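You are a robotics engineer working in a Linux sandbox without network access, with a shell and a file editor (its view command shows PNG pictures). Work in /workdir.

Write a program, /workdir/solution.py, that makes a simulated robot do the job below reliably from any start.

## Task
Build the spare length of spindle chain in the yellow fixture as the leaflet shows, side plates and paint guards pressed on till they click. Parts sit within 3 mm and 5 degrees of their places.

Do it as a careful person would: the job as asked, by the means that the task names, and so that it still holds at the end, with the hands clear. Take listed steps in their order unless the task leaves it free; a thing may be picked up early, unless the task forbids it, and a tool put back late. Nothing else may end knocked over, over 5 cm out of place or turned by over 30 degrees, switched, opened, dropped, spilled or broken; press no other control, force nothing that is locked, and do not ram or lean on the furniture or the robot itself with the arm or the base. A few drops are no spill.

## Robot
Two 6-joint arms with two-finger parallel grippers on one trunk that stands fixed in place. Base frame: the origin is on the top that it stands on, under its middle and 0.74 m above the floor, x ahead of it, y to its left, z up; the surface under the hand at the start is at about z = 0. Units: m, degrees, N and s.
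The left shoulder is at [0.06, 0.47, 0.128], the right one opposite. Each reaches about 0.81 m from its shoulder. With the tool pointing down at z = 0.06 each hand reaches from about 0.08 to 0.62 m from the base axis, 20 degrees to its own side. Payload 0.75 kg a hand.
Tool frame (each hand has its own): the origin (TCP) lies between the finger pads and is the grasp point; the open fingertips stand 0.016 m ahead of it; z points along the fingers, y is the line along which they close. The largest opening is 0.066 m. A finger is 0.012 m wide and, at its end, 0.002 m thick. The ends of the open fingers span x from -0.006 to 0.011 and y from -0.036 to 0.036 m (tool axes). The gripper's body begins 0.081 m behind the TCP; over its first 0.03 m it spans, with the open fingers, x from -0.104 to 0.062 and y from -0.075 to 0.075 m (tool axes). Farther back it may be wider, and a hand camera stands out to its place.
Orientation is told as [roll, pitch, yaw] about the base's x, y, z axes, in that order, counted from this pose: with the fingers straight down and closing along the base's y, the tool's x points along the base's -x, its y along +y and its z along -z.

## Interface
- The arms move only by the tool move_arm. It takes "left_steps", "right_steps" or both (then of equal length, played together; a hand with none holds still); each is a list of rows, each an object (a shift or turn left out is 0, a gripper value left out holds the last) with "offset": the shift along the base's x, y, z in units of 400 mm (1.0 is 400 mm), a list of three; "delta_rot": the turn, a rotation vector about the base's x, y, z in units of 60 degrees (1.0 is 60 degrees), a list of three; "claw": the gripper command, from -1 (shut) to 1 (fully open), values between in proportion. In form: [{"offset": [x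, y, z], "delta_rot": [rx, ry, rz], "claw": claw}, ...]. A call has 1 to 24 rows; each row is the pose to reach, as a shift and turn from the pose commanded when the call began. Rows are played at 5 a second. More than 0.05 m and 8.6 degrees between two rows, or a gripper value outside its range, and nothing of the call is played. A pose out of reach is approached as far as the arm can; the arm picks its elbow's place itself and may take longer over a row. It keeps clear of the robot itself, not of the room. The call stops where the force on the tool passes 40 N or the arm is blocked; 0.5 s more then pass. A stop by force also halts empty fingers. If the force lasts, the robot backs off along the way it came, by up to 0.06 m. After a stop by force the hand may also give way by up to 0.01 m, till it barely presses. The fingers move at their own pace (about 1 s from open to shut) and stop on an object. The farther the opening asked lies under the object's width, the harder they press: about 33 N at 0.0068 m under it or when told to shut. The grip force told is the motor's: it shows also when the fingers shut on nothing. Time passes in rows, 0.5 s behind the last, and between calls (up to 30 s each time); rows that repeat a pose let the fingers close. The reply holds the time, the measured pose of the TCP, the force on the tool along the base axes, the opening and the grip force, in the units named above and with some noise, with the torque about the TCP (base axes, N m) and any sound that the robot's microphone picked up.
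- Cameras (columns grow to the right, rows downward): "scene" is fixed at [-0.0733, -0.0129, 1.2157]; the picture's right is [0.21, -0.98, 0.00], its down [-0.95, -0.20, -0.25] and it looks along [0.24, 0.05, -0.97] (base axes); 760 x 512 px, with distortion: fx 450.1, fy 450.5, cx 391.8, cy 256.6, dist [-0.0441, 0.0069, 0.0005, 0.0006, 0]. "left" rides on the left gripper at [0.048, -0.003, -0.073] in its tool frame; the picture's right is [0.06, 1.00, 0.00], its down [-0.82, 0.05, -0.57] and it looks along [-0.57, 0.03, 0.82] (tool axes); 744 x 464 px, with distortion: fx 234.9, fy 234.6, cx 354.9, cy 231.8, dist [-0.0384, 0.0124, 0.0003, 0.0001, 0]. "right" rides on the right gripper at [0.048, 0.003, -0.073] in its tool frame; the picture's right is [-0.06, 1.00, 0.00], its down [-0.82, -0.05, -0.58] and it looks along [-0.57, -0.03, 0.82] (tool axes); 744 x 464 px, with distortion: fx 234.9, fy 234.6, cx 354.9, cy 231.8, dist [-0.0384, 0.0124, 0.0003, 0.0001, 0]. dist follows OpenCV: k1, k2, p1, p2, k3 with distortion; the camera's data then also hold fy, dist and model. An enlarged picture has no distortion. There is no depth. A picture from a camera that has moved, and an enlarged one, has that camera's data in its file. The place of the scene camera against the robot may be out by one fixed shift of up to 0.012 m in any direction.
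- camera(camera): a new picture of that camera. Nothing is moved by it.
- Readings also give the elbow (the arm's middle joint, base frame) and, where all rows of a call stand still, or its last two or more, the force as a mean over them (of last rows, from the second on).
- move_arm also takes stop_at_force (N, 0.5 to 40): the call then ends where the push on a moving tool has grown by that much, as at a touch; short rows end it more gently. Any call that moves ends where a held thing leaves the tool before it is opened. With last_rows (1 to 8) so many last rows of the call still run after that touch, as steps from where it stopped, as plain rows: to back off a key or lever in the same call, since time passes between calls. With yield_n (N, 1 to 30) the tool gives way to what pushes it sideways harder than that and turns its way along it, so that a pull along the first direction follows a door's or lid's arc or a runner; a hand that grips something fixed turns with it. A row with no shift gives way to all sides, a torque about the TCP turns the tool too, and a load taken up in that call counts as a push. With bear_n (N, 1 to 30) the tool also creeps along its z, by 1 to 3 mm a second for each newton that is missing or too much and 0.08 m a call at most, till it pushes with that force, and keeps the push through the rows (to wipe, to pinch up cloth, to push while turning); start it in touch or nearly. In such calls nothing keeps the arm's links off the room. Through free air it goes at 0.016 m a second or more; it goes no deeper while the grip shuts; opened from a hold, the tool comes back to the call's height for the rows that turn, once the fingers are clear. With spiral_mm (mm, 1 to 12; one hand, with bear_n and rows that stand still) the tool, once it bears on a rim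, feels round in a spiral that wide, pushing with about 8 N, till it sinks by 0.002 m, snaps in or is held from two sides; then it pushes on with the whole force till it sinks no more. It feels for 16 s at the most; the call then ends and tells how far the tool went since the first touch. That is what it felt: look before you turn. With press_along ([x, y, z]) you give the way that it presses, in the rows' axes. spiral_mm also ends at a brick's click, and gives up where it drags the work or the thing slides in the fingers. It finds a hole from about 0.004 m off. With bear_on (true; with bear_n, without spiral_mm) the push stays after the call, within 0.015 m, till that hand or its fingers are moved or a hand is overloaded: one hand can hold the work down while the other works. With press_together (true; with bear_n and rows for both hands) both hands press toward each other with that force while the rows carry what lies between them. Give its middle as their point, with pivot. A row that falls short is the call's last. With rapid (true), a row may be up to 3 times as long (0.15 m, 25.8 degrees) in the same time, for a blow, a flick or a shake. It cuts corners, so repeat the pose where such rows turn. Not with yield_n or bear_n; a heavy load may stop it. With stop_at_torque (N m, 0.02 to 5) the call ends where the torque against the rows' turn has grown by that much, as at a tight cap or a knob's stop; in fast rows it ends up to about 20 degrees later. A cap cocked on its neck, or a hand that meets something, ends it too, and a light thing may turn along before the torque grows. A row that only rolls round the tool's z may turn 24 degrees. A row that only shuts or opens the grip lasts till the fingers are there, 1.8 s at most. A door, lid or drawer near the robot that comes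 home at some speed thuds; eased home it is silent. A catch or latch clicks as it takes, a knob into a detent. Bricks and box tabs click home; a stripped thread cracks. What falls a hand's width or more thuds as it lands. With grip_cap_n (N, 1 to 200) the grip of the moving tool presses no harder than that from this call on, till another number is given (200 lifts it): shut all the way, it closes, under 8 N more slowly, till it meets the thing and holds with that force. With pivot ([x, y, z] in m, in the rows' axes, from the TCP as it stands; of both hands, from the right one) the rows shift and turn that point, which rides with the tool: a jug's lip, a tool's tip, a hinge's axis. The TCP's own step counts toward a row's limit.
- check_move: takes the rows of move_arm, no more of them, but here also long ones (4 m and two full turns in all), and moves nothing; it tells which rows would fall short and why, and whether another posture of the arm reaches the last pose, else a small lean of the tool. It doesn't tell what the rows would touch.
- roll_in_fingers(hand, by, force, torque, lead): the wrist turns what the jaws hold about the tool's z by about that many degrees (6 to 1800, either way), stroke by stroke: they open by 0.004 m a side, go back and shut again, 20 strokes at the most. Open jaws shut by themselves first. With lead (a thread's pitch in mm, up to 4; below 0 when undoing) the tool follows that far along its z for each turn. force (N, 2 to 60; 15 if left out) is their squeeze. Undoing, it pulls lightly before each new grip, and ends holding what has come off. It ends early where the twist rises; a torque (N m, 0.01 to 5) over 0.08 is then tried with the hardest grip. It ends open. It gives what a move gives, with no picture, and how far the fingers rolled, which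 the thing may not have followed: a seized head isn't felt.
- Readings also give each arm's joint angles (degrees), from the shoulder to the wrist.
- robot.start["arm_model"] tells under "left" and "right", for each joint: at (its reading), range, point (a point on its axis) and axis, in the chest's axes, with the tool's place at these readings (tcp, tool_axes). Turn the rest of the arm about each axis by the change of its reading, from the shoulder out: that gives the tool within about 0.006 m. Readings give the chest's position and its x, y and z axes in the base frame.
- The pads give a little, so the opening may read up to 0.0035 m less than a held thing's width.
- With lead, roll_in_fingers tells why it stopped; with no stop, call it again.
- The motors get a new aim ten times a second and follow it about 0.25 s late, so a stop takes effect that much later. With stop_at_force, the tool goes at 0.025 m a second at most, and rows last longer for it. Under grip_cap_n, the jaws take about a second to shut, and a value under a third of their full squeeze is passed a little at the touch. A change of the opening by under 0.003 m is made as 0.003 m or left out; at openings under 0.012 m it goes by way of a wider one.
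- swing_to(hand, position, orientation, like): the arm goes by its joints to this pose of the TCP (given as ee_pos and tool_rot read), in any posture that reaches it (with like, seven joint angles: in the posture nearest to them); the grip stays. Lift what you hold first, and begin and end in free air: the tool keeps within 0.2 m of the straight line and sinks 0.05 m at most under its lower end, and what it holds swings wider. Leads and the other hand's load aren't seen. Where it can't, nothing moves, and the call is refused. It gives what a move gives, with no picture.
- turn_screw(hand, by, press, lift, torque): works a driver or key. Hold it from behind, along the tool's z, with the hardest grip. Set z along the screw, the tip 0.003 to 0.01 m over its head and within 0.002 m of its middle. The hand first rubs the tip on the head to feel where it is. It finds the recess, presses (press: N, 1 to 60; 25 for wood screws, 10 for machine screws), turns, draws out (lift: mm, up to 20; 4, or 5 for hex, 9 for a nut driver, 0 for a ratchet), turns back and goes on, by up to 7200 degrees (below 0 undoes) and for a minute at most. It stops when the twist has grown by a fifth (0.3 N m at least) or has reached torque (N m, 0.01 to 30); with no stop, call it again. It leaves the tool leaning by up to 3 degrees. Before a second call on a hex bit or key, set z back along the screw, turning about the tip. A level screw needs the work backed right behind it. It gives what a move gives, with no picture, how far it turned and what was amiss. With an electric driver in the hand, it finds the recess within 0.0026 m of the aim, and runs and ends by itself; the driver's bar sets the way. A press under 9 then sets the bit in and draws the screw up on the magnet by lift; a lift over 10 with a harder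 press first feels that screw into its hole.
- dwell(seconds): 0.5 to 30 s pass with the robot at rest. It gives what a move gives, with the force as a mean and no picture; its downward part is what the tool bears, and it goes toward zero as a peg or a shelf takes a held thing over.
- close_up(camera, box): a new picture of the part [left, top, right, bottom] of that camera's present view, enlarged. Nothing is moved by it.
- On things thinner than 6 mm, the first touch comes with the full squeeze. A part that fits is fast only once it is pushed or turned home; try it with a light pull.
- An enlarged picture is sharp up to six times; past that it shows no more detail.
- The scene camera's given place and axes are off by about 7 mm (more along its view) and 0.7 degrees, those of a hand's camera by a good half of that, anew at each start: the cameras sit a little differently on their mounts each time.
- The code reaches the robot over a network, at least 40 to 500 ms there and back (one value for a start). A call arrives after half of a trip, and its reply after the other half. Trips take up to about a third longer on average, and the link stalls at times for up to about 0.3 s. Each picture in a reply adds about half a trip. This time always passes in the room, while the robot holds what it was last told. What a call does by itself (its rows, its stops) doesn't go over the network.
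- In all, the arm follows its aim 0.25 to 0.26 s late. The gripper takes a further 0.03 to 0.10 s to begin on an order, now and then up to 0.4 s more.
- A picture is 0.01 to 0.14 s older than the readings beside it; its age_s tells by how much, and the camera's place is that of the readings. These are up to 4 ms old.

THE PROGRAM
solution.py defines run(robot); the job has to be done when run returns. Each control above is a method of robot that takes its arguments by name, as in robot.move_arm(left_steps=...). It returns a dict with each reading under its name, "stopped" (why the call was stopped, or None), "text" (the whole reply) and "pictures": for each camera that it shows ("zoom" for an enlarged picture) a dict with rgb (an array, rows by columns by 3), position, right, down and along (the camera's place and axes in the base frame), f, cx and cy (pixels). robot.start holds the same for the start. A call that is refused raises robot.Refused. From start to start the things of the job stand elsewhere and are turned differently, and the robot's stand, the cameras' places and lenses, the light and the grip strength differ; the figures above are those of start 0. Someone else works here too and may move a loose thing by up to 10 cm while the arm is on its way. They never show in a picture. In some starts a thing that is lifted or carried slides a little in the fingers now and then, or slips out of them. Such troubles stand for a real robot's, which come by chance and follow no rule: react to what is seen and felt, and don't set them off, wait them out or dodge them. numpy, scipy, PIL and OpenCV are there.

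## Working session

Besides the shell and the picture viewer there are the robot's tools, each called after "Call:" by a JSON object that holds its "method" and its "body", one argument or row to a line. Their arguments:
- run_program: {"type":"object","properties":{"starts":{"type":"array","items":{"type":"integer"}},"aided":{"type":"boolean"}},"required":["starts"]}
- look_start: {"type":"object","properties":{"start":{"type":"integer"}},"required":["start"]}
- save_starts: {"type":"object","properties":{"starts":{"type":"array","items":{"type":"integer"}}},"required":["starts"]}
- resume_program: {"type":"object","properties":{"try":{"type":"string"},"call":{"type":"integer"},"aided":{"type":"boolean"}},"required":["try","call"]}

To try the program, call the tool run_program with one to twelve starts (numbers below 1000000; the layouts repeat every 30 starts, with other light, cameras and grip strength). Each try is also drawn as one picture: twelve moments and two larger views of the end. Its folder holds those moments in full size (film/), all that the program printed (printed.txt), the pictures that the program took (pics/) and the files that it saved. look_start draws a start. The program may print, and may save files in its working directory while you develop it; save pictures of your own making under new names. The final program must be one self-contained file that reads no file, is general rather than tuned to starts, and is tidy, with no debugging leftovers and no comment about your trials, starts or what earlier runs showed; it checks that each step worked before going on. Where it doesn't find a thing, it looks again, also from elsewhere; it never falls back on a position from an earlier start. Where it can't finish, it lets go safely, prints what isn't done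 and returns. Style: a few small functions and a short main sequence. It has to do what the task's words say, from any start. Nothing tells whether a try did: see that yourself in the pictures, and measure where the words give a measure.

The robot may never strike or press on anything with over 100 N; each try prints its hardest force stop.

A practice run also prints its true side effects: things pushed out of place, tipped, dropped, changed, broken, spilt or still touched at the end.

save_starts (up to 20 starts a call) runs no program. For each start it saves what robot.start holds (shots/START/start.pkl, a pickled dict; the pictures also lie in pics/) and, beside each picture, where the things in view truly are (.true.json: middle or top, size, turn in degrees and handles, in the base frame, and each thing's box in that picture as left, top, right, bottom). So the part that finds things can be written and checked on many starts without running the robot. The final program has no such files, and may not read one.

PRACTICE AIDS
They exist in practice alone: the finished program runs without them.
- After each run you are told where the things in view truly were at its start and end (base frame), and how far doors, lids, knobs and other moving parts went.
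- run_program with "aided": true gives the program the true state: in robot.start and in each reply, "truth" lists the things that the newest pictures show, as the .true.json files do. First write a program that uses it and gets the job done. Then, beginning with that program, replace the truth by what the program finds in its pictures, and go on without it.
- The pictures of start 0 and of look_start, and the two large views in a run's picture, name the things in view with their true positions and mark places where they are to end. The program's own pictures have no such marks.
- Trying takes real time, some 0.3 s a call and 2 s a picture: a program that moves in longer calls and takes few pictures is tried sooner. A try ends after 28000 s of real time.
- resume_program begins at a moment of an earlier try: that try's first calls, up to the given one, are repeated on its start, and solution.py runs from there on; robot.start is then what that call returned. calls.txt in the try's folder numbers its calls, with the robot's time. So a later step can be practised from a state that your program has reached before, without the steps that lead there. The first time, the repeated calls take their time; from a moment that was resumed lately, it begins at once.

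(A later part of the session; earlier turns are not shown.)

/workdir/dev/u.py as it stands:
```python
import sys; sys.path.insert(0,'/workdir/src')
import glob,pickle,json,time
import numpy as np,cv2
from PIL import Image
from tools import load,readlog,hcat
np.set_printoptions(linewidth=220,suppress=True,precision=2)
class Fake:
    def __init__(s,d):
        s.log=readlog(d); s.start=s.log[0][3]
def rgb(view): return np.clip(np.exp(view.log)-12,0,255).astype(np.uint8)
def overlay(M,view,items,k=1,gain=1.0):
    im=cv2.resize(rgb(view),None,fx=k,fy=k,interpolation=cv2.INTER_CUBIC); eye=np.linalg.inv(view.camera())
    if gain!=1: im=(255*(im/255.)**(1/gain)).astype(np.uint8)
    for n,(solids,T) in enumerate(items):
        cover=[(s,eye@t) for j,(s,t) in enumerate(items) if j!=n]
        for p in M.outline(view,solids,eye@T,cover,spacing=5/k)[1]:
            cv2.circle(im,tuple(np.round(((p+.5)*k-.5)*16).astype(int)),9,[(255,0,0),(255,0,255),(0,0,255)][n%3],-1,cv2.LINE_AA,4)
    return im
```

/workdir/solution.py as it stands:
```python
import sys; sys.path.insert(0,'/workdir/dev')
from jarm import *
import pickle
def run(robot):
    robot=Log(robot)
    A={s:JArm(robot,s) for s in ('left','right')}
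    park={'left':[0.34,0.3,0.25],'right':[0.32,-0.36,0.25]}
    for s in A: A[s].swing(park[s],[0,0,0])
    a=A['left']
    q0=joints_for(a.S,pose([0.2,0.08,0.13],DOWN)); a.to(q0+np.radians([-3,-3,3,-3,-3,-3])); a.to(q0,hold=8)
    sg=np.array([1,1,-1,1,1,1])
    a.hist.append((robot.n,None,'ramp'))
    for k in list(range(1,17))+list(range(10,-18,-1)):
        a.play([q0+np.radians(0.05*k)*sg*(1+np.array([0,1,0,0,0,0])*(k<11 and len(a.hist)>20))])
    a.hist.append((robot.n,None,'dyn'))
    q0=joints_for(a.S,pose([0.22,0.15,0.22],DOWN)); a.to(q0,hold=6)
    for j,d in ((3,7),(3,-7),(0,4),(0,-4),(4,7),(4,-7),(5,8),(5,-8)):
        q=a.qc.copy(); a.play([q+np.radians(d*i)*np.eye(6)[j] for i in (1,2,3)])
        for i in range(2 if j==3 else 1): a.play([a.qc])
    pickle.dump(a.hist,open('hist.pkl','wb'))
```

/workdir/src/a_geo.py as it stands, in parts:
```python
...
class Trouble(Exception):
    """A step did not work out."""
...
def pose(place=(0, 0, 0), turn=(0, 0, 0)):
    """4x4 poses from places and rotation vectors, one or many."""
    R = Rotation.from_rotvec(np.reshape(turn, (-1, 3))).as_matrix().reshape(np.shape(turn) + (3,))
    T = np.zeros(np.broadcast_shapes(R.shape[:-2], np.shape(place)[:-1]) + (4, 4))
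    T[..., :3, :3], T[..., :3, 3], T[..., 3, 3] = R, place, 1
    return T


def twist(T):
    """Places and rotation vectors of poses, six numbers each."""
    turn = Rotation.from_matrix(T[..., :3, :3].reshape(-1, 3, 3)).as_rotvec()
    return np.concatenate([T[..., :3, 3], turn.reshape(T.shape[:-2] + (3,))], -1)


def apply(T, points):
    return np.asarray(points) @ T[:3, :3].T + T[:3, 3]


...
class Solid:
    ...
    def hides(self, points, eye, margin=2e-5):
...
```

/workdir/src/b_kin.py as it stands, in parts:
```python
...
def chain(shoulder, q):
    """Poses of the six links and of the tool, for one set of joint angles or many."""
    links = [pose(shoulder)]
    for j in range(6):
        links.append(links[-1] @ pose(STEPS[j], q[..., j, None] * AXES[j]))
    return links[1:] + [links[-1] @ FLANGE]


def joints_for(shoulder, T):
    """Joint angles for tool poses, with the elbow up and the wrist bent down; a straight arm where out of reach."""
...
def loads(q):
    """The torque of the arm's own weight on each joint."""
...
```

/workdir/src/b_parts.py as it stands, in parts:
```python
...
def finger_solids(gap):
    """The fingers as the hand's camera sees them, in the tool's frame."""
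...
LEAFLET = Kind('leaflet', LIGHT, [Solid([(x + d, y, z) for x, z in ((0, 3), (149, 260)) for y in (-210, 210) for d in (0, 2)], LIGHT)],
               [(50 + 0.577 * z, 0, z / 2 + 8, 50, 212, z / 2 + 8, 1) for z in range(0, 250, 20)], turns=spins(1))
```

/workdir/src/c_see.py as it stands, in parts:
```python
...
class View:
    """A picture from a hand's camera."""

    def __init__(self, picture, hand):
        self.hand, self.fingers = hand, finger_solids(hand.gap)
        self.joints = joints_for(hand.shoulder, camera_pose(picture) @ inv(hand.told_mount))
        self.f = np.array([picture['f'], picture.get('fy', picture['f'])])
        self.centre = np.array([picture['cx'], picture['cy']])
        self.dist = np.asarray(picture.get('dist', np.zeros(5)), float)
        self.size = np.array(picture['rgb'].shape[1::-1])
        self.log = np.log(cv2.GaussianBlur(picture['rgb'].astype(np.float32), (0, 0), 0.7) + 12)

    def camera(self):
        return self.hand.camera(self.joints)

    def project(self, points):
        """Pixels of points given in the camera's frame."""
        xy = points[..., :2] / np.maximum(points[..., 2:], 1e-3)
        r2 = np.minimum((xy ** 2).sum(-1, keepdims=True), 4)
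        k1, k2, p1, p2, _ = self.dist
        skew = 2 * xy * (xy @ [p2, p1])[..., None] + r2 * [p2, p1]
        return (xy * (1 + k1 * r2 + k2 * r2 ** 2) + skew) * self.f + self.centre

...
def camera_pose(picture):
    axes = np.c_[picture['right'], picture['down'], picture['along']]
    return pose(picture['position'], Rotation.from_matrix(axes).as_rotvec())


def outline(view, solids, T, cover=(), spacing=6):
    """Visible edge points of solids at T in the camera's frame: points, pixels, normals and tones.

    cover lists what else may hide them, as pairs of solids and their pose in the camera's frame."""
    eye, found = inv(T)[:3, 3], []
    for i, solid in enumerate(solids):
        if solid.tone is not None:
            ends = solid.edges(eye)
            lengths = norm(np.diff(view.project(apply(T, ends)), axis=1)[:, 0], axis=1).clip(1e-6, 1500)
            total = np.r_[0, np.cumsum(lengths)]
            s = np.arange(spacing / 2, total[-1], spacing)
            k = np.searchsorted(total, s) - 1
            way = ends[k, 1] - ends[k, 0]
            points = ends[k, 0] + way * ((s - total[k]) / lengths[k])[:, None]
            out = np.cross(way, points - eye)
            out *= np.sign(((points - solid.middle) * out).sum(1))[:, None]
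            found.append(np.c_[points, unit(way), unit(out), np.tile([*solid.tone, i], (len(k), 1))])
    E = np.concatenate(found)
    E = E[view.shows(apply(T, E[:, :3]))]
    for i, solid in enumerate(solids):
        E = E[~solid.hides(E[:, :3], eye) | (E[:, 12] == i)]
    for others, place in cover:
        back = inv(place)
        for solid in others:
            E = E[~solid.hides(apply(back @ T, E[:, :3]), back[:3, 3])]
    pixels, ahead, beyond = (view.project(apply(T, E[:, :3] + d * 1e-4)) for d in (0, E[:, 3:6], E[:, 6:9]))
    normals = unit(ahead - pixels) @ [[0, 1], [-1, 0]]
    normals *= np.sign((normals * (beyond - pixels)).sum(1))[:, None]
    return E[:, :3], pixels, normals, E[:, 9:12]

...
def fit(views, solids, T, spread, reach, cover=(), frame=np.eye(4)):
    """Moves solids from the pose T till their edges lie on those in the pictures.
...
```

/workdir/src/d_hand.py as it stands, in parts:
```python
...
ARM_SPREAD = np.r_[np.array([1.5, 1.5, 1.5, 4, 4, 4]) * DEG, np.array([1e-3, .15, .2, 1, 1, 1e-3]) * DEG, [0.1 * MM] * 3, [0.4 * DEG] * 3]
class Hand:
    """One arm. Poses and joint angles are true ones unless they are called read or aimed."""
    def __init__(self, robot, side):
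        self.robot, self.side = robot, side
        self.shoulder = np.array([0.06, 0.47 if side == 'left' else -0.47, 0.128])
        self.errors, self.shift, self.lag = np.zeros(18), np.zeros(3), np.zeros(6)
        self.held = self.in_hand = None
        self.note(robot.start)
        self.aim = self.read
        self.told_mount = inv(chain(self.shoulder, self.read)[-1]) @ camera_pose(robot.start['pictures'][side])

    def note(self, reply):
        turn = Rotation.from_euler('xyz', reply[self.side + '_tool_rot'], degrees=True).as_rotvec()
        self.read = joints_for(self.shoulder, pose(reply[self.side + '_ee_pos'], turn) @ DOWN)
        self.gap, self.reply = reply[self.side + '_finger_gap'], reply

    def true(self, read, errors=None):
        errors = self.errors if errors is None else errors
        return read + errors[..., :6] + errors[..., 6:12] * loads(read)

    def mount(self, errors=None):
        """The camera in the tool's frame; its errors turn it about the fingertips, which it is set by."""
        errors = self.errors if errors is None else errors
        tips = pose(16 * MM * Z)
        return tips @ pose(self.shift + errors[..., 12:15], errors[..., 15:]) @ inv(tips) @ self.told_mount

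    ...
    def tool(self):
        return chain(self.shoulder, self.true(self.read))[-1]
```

```bash
cd /workdir/src && python3 - <<'EOF'
s=open('c_see.py').read()
s=s.replace('''        E = E[~solid.hides(E[:, :3], eye) | (E[:, 12] == i)]
''','''        alike = (E[:, 9:12] == solid.tone).all(1) & (solid.tone in (DARK, YELLOW))
        E = E[~solid.hides(E[:, :3] + (E[:, :3] - eye) * alike[:, None], eye) | (E[:, 12] == i)]
''')
s=s.replace('''    cover lists what else may hide them, as pairs of solids and their pose in the camera's frame."""''','''    Edges between like colours are left out. cover lists what else may hide the solids, as pairs of
    solids and their pose in the camera's frame."""''')
s=s.replace("solid.tone).all(1) & (solid.tone in","(solid.tone or CHROME)).all(1) & (solid.tone in")
s=s.replace('''self.hand, self.fingers = hand, finger_solids(hand.gap)''','''self.hand, self.fingers = hand, finger_solids(hand.gap) if fingers else []''').replace("def __init__(self, picture, hand):","def __init__(self, picture, hand, fingers=True):")
open('c_see.py','w').write(s)
s=open('d_hand.py').read()
s=s.replace('''        self.held = self.in_hand = None
''','''        self.held, self.in_hand, self.synced = None, None, False
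''')
s+='''
    def joints(self):
        return self.true(self.read)

    def play(self, path, gap=None, push=0.0, free=True, **options):
        """Follows rows of joint angles, aiming past sag and friction; push adds to the aims."""
        reads = 2 * path - self.true(path)
        way, ways = np.zeros(6), []
        for step in np.diff(reads, axis=0, prepend=[self.read]):
            way = np.tanh(step / (0.1 * DEG)) if step.any() else way
            ways.append(way)
        plain = reads - SAG * loads(reads) + FRICTION * np.array(ways)
        aims = spaced(self.shoulder, np.r_[[self.aim], plain - self.lag + push])
        for first in range(0, len(aims), 24):
            base, rows = chain(self.shoulder, self.aim)[-1], chain(self.shoulder, aims[first:first + 24])[-1]
            claw = {} if gap is None else {'claw': float(np.clip(gap / 0.033 - 1, -1, 1))}
            steps = [{'offset': list((T[:3, 3] - base[:3, 3]) / 0.4), 'delta_rot': list(twist(T @ inv(base))[3:] / (60 * DEG)), **claw}
                     for T in rows]
            self.note(self.robot.move_arm(**{self.side + '_steps': steps}, **options))
            self.aim = aims[first:first + 24][-1]
            if self.reply['stopped']:
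                self.aim, self.synced = self.read - SAG * loads(self.read), False
                raise Trouble(f"the {self.side} arm stopped: {self.reply['stopped']}")
        if free:
            self.lag = self.lag + self.read - reads[-1]

    def sync(self):
        """Makes sure of the pose that rows count from, by naming it outright."""
        aim = self.read - SAG * loads(self.read)
        T = chain(self.shoulder, aim)[-1]
        turn = Rotation.from_matrix((T @ inv(DOWN))[:3, :3]).as_euler('xyz', degrees=True)
        self.note(self.robot.swing_to(hand=self.side, position=list(T[:3, 3]), orientation=list(turn)))
        self.aim, self.lag, self.synced = aim, np.zeros(6), True

    def line(self, goal, pace=0.02, **options):
        """Moves the tool straight to the goal, by about pace a row at most."""
        start = self.tool()
        step = twist(inv(start) @ goal)
        share = eased(max(norm(step[:3]) / pace, norm(step[3:]) / (5 * DEG)))[:, None]
        self.play(joints_for(self.shoulder, start @ pose(share * step[:3], share * step[3:])), **options)

    def miss(self, goal, point):
        """How far a point of the tool's frame is from where the goal puts it."""
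        return apply(self.tool(), point) - apply(goal, point)

    def settle(self, goal, point=np.zeros(3), across=1 * MM, along=1.5 * MM, tries=4):
        for _ in range(tries):
            miss = self.miss(goal, point)
            if norm(miss[:2]) < across and abs(miss[2]) < along:
                break
            self.play(joints_for(self.shoulder, goal)[None])

    def set_gap(self, gap):
        """Opens or shuts the fingers while the arm stands."""
        row = {'claw': float(np.clip(gap / 0.033 - 1, -1, 1))}
        self.note(self.robot.move_arm(**{self.side + '_steps': [row]}))

    def look(self, points=None):
        """A picture, enlarged about the points if some are given."""
        if points is None:
            return View(self.robot.camera(camera=self.side)['pictures'][self.side], self)
        pixels = self.wide.project(apply(inv(self.camera(self.read)), points))
        low, high = pixels.min(0).clip(0, self.wide.size), pixels.max(0).clip(0, self.wide.size)
        half = self.wide.size * np.clip(((high - low) / self.wide.size).max(), 0.2, 0.8) / 2
        middle = np.clip((low + high) / 2, half, self.wide.size - half)
        return View(self.robot.close_up(camera=self.side, box=[*(middle - half), *(middle + half)])['pictures']['zoom'], self)


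def eased(rows):
    """Shares of a way for a move of so many full rows, with a soft start and a softer end."""
    for n in range(1, 200):
        speeds = np.minimum(1, np.minimum((np.arange(n) + 1) / 2, ((n - np.arange(n)) / 3.5) ** 1.5))
        if speeds.sum() >= rows:
            break
    return np.cumsum(speeds) / speeds.sum()


def strides(shoulder, path):
    """The steps along a path of joint angles, in units of the longest row."""
    T = chain(shoulder, path)[-1]
    steps = twist(inv(T[:-1]) @ T[1:])
    return np.maximum(norm(steps[:, :3], axis=1) / 0.048, norm(steps[:, 3:], axis=1) / (8.3 * DEG))


def spaced(shoulder, path):
    """The path after its first row, with rows put in where a step is too long."""
    return np.concatenate([np.linspace(a, b, int(n) + 2)[1:] for a, b, n in zip(path, path[1:], strides(shoulder, path))])
'''
s=s.replace('''camera_pose(robot.start['pictures'][side])
''','''camera_pose(robot.start['pictures'][side])
        self.wide = View(robot.start['pictures'][side], self)
''')
open('d_hand.py','w').write(s)
EOF
cat > e_plan.py <<'EOF'
from d_hand import *
# ---------------------------------------------------------------- keeping clear

LOWEST = np.array([-170, -60, -78, -110, 12, -172]) * DEG
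HIGHEST = np.array([170, 68, 75, 110, 120, 172]) * DEG
RANDOM = np.random.default_rng(0)


def patch(a, b, c, d, across, along):
    """Balls (x, y, z, radius) that fill the patch between the rows a-b and c-d, given in mm."""
    return np.linspace(np.linspace(a, b, across), np.linspace(c, d, across), along).reshape(-1, 4) * MM


def row(a, b, count):
    return np.linspace(a, b, count) * MM


FINGER_BALLS = np.r_[patch((-2, .8, 14.7, 1.3), (6, .8, 14.7, 1.3), (-8, 8, -15, 6), (7, 9.5, -15, 7), 3, 7),
                     patch((-11, 10, -27, 8), (11, 11, -27, 9), (-17, 13, -60, 12), (19, 13, -52, 13), 3, 3)]
BODY_BALLS = np.r_[patch((-10, -60, -94, 25), (10, -60, -94, 25), (-10, 60, -94, 25), (10, 60, -94, 25), 2, 6),
                   row((52, 0, -79, 18), (30, 0, -95, 16), 2), row((-88, 0, -113, 35), (0, 0, -130, 33), 3)]
WRIST_BALLS = row((0, 0, -165, 32), (0, 0, -200, 34), 2)
FOREARM_BALLS = row((0, 0, 0, 42), (240, 0, 0, 32), 6)
UPPER_BALLS = row((0, 0, 150, 32), (0, 0, 300, 38), 4)

# The table, the wall to the left, the camera's pole and the feet of the arms.
ROOM = [(np.eye(4), np.array([(300, 0, -101, 900, 1200, 100, 1), (300, 671, 400, 900, 100, 500, 1), (0, 0, 20, 0, 0, 45, 52)]
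                             + [(60, y, 0, 0, 0, 80, 75) for y in (-470, 470)]
                             + [(60, y, -60, 0, 0, 0, 125) for y in (-470, 470)]) * MM),
        (pose(0.08 * Z, -17 * DEG * Y), np.array([(0, 0, 250, 0, 0, 250, 38)]) * MM)]
# What may stand on the table before it has been looked at.
UNSEEN = [(np.eye(4), np.array([(300, 0, 0, 400, 900, 100, 1), (550, 0, 0, 200, 900, 175, 1)]) * MM),
          (pose(0.45 * X), LEAFLET.boxes * (1, 1, 1, 1, 5, 1, 1))]


class Obstacles:
    """Rounded boxes, from pairs of a pose and the boxes in it."""

    def __init__(self, groups):
        backs = np.concatenate([inv(T @ pose(boxes[:, :3])) for T, boxes in groups])
        sizes = np.concatenate([boxes[:, 3:] for _, boxes in groups]).astype(np.float32)
        self.backs, self.half, self.rounding = backs[:, :3].transpose(1, 2, 0).astype(np.float32), sizes[:, :3].T, sizes[:, 3]

    def distance(self, points):
        points = np.concatenate([points, np.ones_like(points[..., :1])], -1).astype(np.float32)
        squares = sum(np.maximum(abs(points @ self.backs[k]) - self.half[k], 0) ** 2 for k in range(3))
        return (np.sqrt(squares) - self.rounding).min(-1)


def arm_boxes(hand):
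    links = chain(hand.shoulder, hand.joints())
    return [(links[k], np.array(boxes) * MM) for k, boxes in
            ((1, [(0, 0, 150, 0, 0, 150, 45)]), (2, [(150, 0, 0, 150, 0, 0, 45)]), (6, [(-20, 0, -90, 60, 45, 80, 35)]))]


def balls_of(kind, T):
    """Balls that fill a thing's boxes at the pose T."""
    balls = []
    for box in kind.boxes:
        radius = max(box[6], 3 * MM)
        ticks = [np.linspace(c - h, c + h, int(np.ceil(1.3 * h / radius)) + 1) for c, h in zip(box[:3], box[3:6])]
        balls += [(*apply(T, point), radius) for point in np.stack(np.meshgrid(*ticks), -1).reshape(-1, 3)]
    return np.array(balls)


def clearance(hand, obstacles, q, gap, load=np.zeros((0, 4))):
    """The least distance of arm, hand and load from the obstacles and from one another, for each row of q."""
    links, finger = chain(hand.shoulder, q), FINGER_BALLS + (0, gap / 2, 0, 0)
    groups = [(6, BODY_BALLS), (2, FOREARM_BALLS), (1, UPPER_BALLS), (6, np.r_[WRIST_BALLS, finger, finger * (1, -1, 1, 1), load])]
    places = [(links[k][:, None, :3, :3] @ balls[:, :3, None])[..., 0] + links[k][:, None, :3, 3] for k, balls in groups]
    outer = obstacles.distance(np.concatenate(places, 1)) - np.concatenate([balls[:, 3] for _, balls in groups])
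    own = norm(places[0][:, :, None] - places[1][:, None], axis=3) - BODY_BALLS[:, 3, None] - FOREARM_BALLS[:, 3]
    return np.minimum(outer.min(1), own.min((1, 2)) + 0.01)


def strain(q):
    """How awkward postures are; infinite outside the range that is used."""
    room = np.minimum(q - LOWEST, HIGHEST - q)
    return np.where((room > 0).all(-1), 0.6 * np.exp(-room.clip(0) / (12 * DEG)).sum(-1), np.inf)


def find_path(hand, obstacles, goal, gap, load):
    """A smooth, clear curve of joint angles from where the arm is to the goal, as a function of the share gone."""
    start = hand.joints()

    def curve(bend):
        return lambda t: start + np.outer(t, goal - start) + 3 * np.outer(t * (1 - t) ** 2, bend[0]) + 3 * np.outer(t * t * (1 - t), bend[1])

    def lift(q):
        return np.array([0, -1, 0.3 * (q[2] < -0.5), 0, 0.7, 0]) - (goal - start) * RANDOM.choice([0, 1]) * (1 if q is start else -1)

    sizes = np.linspace(0, 1, 400)
    ends = clearance(hand, obstacles, np.array([start, goal]), gap, load).clip(None, 0.012) - 0.002
    for size in sizes:
        bend = [0.9 * size ** 0.6 * (RANDOM.uniform(0.2, 1) * np.array([0, -1, 0, 0, 0.7, 0]) + RANDOM.normal(size=6) * (.3, .1, .4, .5, .4, .8))
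                + sign * (goal - start) / 3 * RANDOM.choice([0, 1]) for sign in (-1, 1)]
        path = curve(bend)
        q = path(np.linspace(0, 1, 20))
        if size and ((q < np.minimum(LOWEST, start) - 2 * DEG) | (q > np.maximum(HIGHEST, start) + 2 * DEG)).any():
            continue
        for count in (12, int(strides(hand.shoulder, q).sum() * 8) + 12):
            t = np.linspace(0, 1, count)
            gone = np.r_[0, np.cumsum(strides(hand.shoulder, path(t)))] * 0.048
            needed = np.minimum(0.012, np.minimum(ends[0] + 0.15 * gone, ends[1] + 0.15 * (gone[-1] - gone)))
            if (clearance(hand, obstacles, path(t), gap, load) < needed).any():
                break
        else:
            return path(np.interp(eased(gone[-1] / 0.044) * gone[-1], gone, t))
    raise Trouble(f'no clear way for the {hand.side} arm')
EOF
python3 - <<'EOF'
s=open('/workdir/src/e_plan.py').read()
a=s.index("    def lift(q):"); b=s.index("    sizes = np")
s=s[:a]+s[b:]
s=s.replace("    sizes = np.linspace(0, 1, 400)\n","").replace("for size in sizes:","for size in np.linspace(0, 1, 400):")
s=s.replace('"""A smooth, clear curve of joint angles from where the arm is to the goal, as a function of the share gone."""','"""Rows of joint angles on a smooth, clear curve from where the arm is to the goal."""')
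open('/workdir/src/e_plan.py','w').write(s)
EOF
cat > f_cell.py <<'EOF'
from e_plan import *
# ---------------------------------------------------------------- the work place

OPEN = 0.066
# Tool places, turns about the vertical and tilts from which the table is looked over; the first is the arm's rest.
VIEWPOINTS = {'left': [((0.31, 0.38, 0.26), 0, 0), ((0.26, 0.14, 0.25), 0, -12), ((0.20, 0.20, 0.25), 180, 5), ((0.27, 0.15, 0.21), -90, 10),
                       ((0.37, 0.22, 0.25), 0, 0), ((0.26, 0.22, 0.24), 80, -15)],
              'right': [((0.30, -0.47, 0.26), 0, 0), ((0.27, -0.10, 0.25), 0, -12), ((0.20, -0.12, 0.25), 180, 5), ((0.27, -0.13, 0.21), 90, 10),
                        ((0.40, -0.12, 0.26), 0, 12)]}
SIGHTING_FLOOR = np.diag(np.square([0.3 * MM] * 3 + [0.1 * DEG] * 3))


def tool_pose(place, yaw, tilt):
    return pose(place, yaw * DEG * Z) @ pose(turn=-tilt * DEG * Y) @ DOWN


class Thing:
    def __init__(self, kind, T):
        self.kind, self.pose, self.seat = kind, T, None

    def middle(self):
        return apply(self.pose, self.kind.middle)


class Cell:
    """The robot and what is known of the things around it."""

    def __init__(self, robot):
        self.hands = [Hand(robot, side) for side in ('left', 'right')]
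        self.fixture, self.things, self.sightings, self.fences = None, [], [], UNSEEN

    def other(self, hand):
        return self.hands[hand is self.hands[0]]

    def obstacles(self, hand, without=None, arms=True):
        things = [(thing.pose, thing.kind.boxes) for thing in self.things if thing not in (without, hand.held)]
        return Obstacles(ROOM + self.fences + things + (arm_boxes(self.other(hand)) if arms else []))

    def move(self, hand, goal, gap=None):
        """Takes the tool to the goal on a clear way, the other arm having gone to its rest."""
        self.rest(self.other(hand))
        self.travel(hand, goal, gap)

    def rest(self, hand):
        goal = tool_pose(*VIEWPOINTS[hand.side][0])
        if norm(hand.miss(goal, np.zeros(3))) > 0.05:
            self.travel(hand, goal)

    def travel(self, hand, goal, gap=None):
        if not hand.synced:
            hand.sync()
        load = balls_of(hand.held.kind, hand.in_hand) if hand.held else np.zeros((0, 4))
        hand.play(find_path(hand, self.obstacles(hand), joints_for(hand.shoulder, goal), max(hand.gap, gap or 0), load), gap)

    def sight(self, view, T, weight):
        """Notes where a view shows the fixture."""
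        self.sightings.append((view.hand, view.joints, inv(view.camera()) @ T, inv(inv(weight + 1e-3 * np.eye(6)) + SIGHTING_FLOOR)))

    def calibrate(self, rounds=3):
        """Finds the arms' errors and the fixture's place that explain all sightings best."""
        x = np.r_[twist(self.fixture.pose)[[0, 1, 5]], self.hands[0].errors, self.hands[1].errors]
        prior = np.diag(np.r_[0.0, 0, 0, ARM_SPREAD ** -2, ARM_SPREAD ** -2])
        for _ in range(rounds):
            trials = x + 1e-6 * np.eye(len(x) + 1, len(x), -1)
            fixtures, A, b = pose(trials[:, :3] * (1, 1, 0), trials[:, :3] * Z), prior.copy(), -prior @ x
            for hand, read, seen, weight in self.sightings:
                errors = np.split(trials[:, 3:], 2, axis=1)[self.hands.index(hand)]
                misses = twist(inv(hand.camera(read, errors) @ seen) @ fixtures)
                J, W = (misses[1:] - misses[0]).T * 1e6, weight / (1 + misses[0] @ weight @ misses[0] / 12)
                A, b = A + J.T @ W @ J, b - J.T @ W @ misses[0]
            x = x + np.linalg.solve(A, b)
        self.fixture.pose = pose(x[:3] * (1, 1, 0), x[:3] * Z)
        self.hands[0].errors, self.hands[1].errors = np.split(x[3:], 2)


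def find_fingertips(hand):
    """Sets where the camera sits on the hand from a picture of the open fingers."""
    view = hand.look(apply(hand.tool(), np.array([(0, -50, 16), (0, 50, 16), (25, 0, 16), (-15, 0, 0)]) * MM))
    fingers, view.fingers, tool = view.fingers, [], view.camera() @ inv(hand.mount())
    T, score, _ = fit([view], fingers, tool, [4 * MM] * 3 + [1e-4] * 3, np.array([12, 6, 3, 1]) * MM)
    hand.shift = hand.shift - (inv(tool) @ T)[:3, 3]
    return score
EOF
cat > build.py <<'EOF'
import glob,re,sys
src=''
for f in sorted(glob.glob('/workdir/src/[a-z]_*.py')):
    t=re.sub(r'^from [a-z]_\w+ import \*\n','',open(f).read(),flags=re.M).strip('\n')
    src+=t+'\n\n\n'
src=src.rstrip('\n')+'\n'
if len(sys.argv)>1: src+='\n\n'+open('/workdir/dev/hooks.py').read()+(open(sys.argv[1]).read() if sys.argv[1]!='-' else '')
open('/workdir/solution.py','w').write(src); compile(src,'solution.py','exec'); print(src.count('\n'),'lines')
EOF
cat > ../dev/hooks.py <<'EOF'
# ---- dev hooks
import pickle, time, sys, os, io, traceback
np.set_printoptions(linewidth=200,suppress=True,precision=2)
class Log:
    def __init__(s,robot,n=0):
        s._r=robot; s.start=robot.start; s.n=n; s.Refused=robot.Refused; s.t=robot.start['time']
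        s._add('start',{},robot.start)
    def _add(s,name,kw,r):
        q={k:v for k,v in r.items() if k!='pictures'}; s.t=r.get('time',s.t)
        q['pictures']={c:{a:b for a,b in p.items() if a!='rgb'} for c,p in r.get('pictures',{}).items()}
        with open('log.pkl','ab') as f: pickle.dump((s.n,name,kw,q,time.time()),f)
    def __getattr__(s,name):
        f=getattr(s._r,name)
        def g(**kw):
            s.n+=1
            r=f(**kw); s._add(name,kw,r); return r
        return g
KINDS={k.name:k for k in list(globals().values()) if isinstance(k,Kind)}
class _P(pickle.Pickler):
    def persistent_id(s,o):
        if isinstance(o,Kind): return ('kind',o.name)
        if isinstance(o,Log): return ('robot',)
        if isinstance(o,type) and o.__name__ in ('Cell','Hand','Thing','View','Solid','Obstacles'): return ('class',o.__name__)
    def reducer_override(s,o):
        if type(o).__name__ in ('Cell','Hand','Thing','View','Solid'):
            d={k:v for k,v in o.__dict__.items() if k not in ('likeness','log','reply')}
            return object.__new__,(type(o),),d
        return NotImplemented
def dump(obj,path,mode='wb'):
    with open(path,mode) as f: _P(f).dump(obj)
def undump(path,robot=None,many=False):
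    class U(pickle.Unpickler):
        def persistent_load(s,p): return KINDS[p[1]] if p[0]=='kind' else robot if p[0]=='robot' else globals()[p[1]]
    out=[]
    with open(path,'rb') as f:
        while True:
            try: out.append(U(f).load())
            except EOFError: return out if many else out[0]
_look=Hand.look
def look(self,points=None):
    v=_look(self,points); v.n=self.robot.n; v.name='%03d_%s'%(v.n,self.side if points is None else 'zoom'); return v
Hand.look=look
EOF
cat > ../dev/x1.py <<'EOF'
def run(robot):
    robot=Log(robot); cell=Cell(robot); views=[]
    for hand in cell.hands[::-1]: cell.rest(hand)
    for hand in cell.hands:
        for k,spot in enumerate(VIEWPOINTS[hand.side][1:]):
            cell.move(hand,tool_pose(*spot),OPEN)
            if k==0: print(find_fingertips(hand),hand.shift*1000)
            views.append(hand.look()); print(hand.side,k,hand.miss(tool_pose(*spot),np.zeros(3))*1000,hand.lag/DEG)
    cell.rest(hand)
    dump((cell,views),'survey.pkl')
EOF
python3 build.py ../dev/x1.py && cd ../dev && cat > t22.py <<'EOF'
from u import *
sys.path.insert(0,'/workdir'); import solution as M; from solution import *
class R: pass
for n in range(20):
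    r=R(); r.start=pickle.load(open(f'../shots/{n}/start.pkl','rb')); c=Cell(r); t=time.time(); rows=[]
    def play(h,path,gap=None): h.read=path[-1]; rows.append(len(path)); assert strides(h.shoulder,path).max()<1.02 if len(path)>1 else 1
    M.Hand.play=play
    for h in c.hands: h.synced=True
    for hand in c.hands[::-1]: c.rest(hand)
    for hand in c.hands:
        for spot in VIEWPOINTS[hand.side][1:]:
            c.move(hand,tool_pose(*spot),OPEN)
            if n==0: print(hand.read/DEG,strain(hand.read))
    c.rest(hand); print(n,rows,round(time.time()-t,1))
EOF
python3 t22.py
```

```text
Traceback (most recent call last):
  File "/workdir/src/build.py", line 8, in <module>
    open('/workdir/solution.py','w').write(src); compile(src,'solution.py','exec'); print(src.count('\n'),'lines')
                                                 ~~~~~~~^^^^^^^^^^^^^^^^^^^^^^^^^^
  File "solution.py", line 672
    self.backs, self.half, self.rounding = backs[:, :3].transpose(1, 2, 0).astype(np.float32), sizes[:, :3].T, sizes[:, 3]
IndentationError: unexpected indent
python3.13: can't open file '/workdir/src/t22.py': [Errno 2] No such file or directory
```

```bash
cd /workdir && ls -la . src dev && cat src/build.py
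```

```text
.:
total 84
drwxr-xr-x  8 agent agent  4096 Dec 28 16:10 .
drwxr-xr-x 22 root  root   4096 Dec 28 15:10 ..
drwxr-xr-x  3 agent agent  4096 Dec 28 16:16 dev
-rw-r--r--  1 agent agent   263 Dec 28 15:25 peek.py
drwxr-xr-x  2 agent agent  4096 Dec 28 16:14 pics
drwxr-xr-x 16 agent agent  4096 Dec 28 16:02 runs
drwxr-xr-x 22 agent agent  4096 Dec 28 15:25 shots
-rw-r--r--  1 agent agent 44172 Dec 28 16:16 solution.py
drwxr-xr-x  2 agent agent  4096 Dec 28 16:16 src
drwxr-xr-x  3 agent agent  4096 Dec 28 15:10 start0

dev:
total 390968
drwxr-xr-x 3 agent agent      4096 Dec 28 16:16 .
drwxr-xr-x 8 agent agent      4096 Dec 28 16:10 ..
drwxr-xr-x 2 agent agent      4096 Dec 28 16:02 __pycache__
-rw-r--r-- 1 agent agent      2006 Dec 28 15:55 ba.py
-rw-r--r-- 1 agent agent      1794 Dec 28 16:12 ba2.py
-rw-r--r-- 1 agent agent      2616 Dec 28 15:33 base.py
-rw-r--r-- 1 agent agent     78014 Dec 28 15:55 cal.pkl
-rw-r--r-- 1 agent agent 400109019 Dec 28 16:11 cal2.pkl
-rw-r--r-- 1 agent agent      1216 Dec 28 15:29 e1.py
-rw-r--r-- 1 agent agent      1988 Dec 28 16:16 hooks.py
-rw-r--r-- 1 agent agent      2438 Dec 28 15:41 jarm.py
-rw-r--r-- 1 agent agent      1388 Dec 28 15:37 kin.py
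-rw-r--r-- 1 agent agent       613 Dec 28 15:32 mont.py
-rw-r--r-- 1 agent agent       949 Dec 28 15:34 t1.py
-rw-r--r-- 1 agent agent      1937 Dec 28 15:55 t10.py
-rw-r--r-- 1 agent agent       789 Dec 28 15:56 t11.py
-rw-r--r-- 1 agent agent      1493 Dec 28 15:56 t12.py
-rw-r--r-- 1 agent agent      2330 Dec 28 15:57 t13.py
-rw-r--r-- 1 agent agent       700 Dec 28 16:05 t14.py
-rw-r--r-- 1 agent agent       848 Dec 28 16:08 t15.py
-rw-r--r-- 1 agent agent       169 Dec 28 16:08 t16.py
-rw-r--r-- 1 agent agent      2512 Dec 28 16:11 t17.py
-rw-r--r-- 1 agent agent       810 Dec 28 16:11 t18.py
-rw-r--r-- 1 agent agent       869 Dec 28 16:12 t19.py
-rw-r--r-- 1 agent agent       910 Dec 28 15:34 t2.py
-rw-r--r-- 1 agent agent       617 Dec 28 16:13 t20.py
-rw-r--r-- 1 agent agent      1196 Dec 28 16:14 t21.py
-rw-r--r-- 1 agent agent       681 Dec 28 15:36 t3.py
-rw-r--r-- 1 agent agent       440 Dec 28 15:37 t4.py
-rw-r--r-- 1 agent agent       657 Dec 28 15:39 t5.py
-rw-r--r-- 1 agent agent      1170 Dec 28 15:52 t6.py
-rw-r--r-- 1 agent agent       602 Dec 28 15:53 t7.py
-rw-r--r-- 1 agent agent      2124 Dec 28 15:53 t8.py
-rw-r--r-- 1 agent agent      2036 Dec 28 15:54 t9.py
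-rw-r--r-- 1 agent agent      1998 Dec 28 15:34 tools.py
-rw-r--r-- 1 agent agent       903 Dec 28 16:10 u.py
-rw-r--r-- 1 agent agent      9434 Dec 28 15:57 vis.py
-rw-r--r-- 1 agent agent       491 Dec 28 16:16 x1.py

src:
total 72
drwxr-xr-x 2 agent agent  4096 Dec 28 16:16 .
drwxr-xr-x 8 agent agent  4096 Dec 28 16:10 ..
-rw-r--r-- 1 agent agent  4522 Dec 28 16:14 a_geo.py
-rw-r--r-- 1 agent agent  2132 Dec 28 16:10 b_kin.py
-rw-r--r-- 1 agent agent  5436 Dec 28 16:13 b_parts.py
-rw-r--r-- 1 agent agent   448 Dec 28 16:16 build.py
-rw-r--r-- 1 agent agent 10594 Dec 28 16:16 c_see.py
-rw-r--r-- 1 agent agent  6581 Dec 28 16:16 d_hand.py
-rw-r--r-- 1 agent agent  8426 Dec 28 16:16 e_plan.py
-rw-r--r-- 1 agent agent  4112 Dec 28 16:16 f_cell.py
import glob,re,sys
src=''
for f in sorted(glob.glob('/workdir/src/[a-z]_*.py')):
    t=re.sub(r'^from [a-z]_\w+ import \*\n','',open(f).read(),flags=re.M).strip('\n')
    src+=t+'\n\n\n'
src=src.rstrip('\n')+'\n'
if len(sys.argv)>1: src+='\n\n'+open('/workdir/dev/hooks.py').read()+(open(sys.argv[1]).read() if sys.argv[1]!='-' else '')
open('/workdir/solution.py','w').write(src); compile(src,'solution.py','exec'); print(src.count('\n'),'lines')
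```

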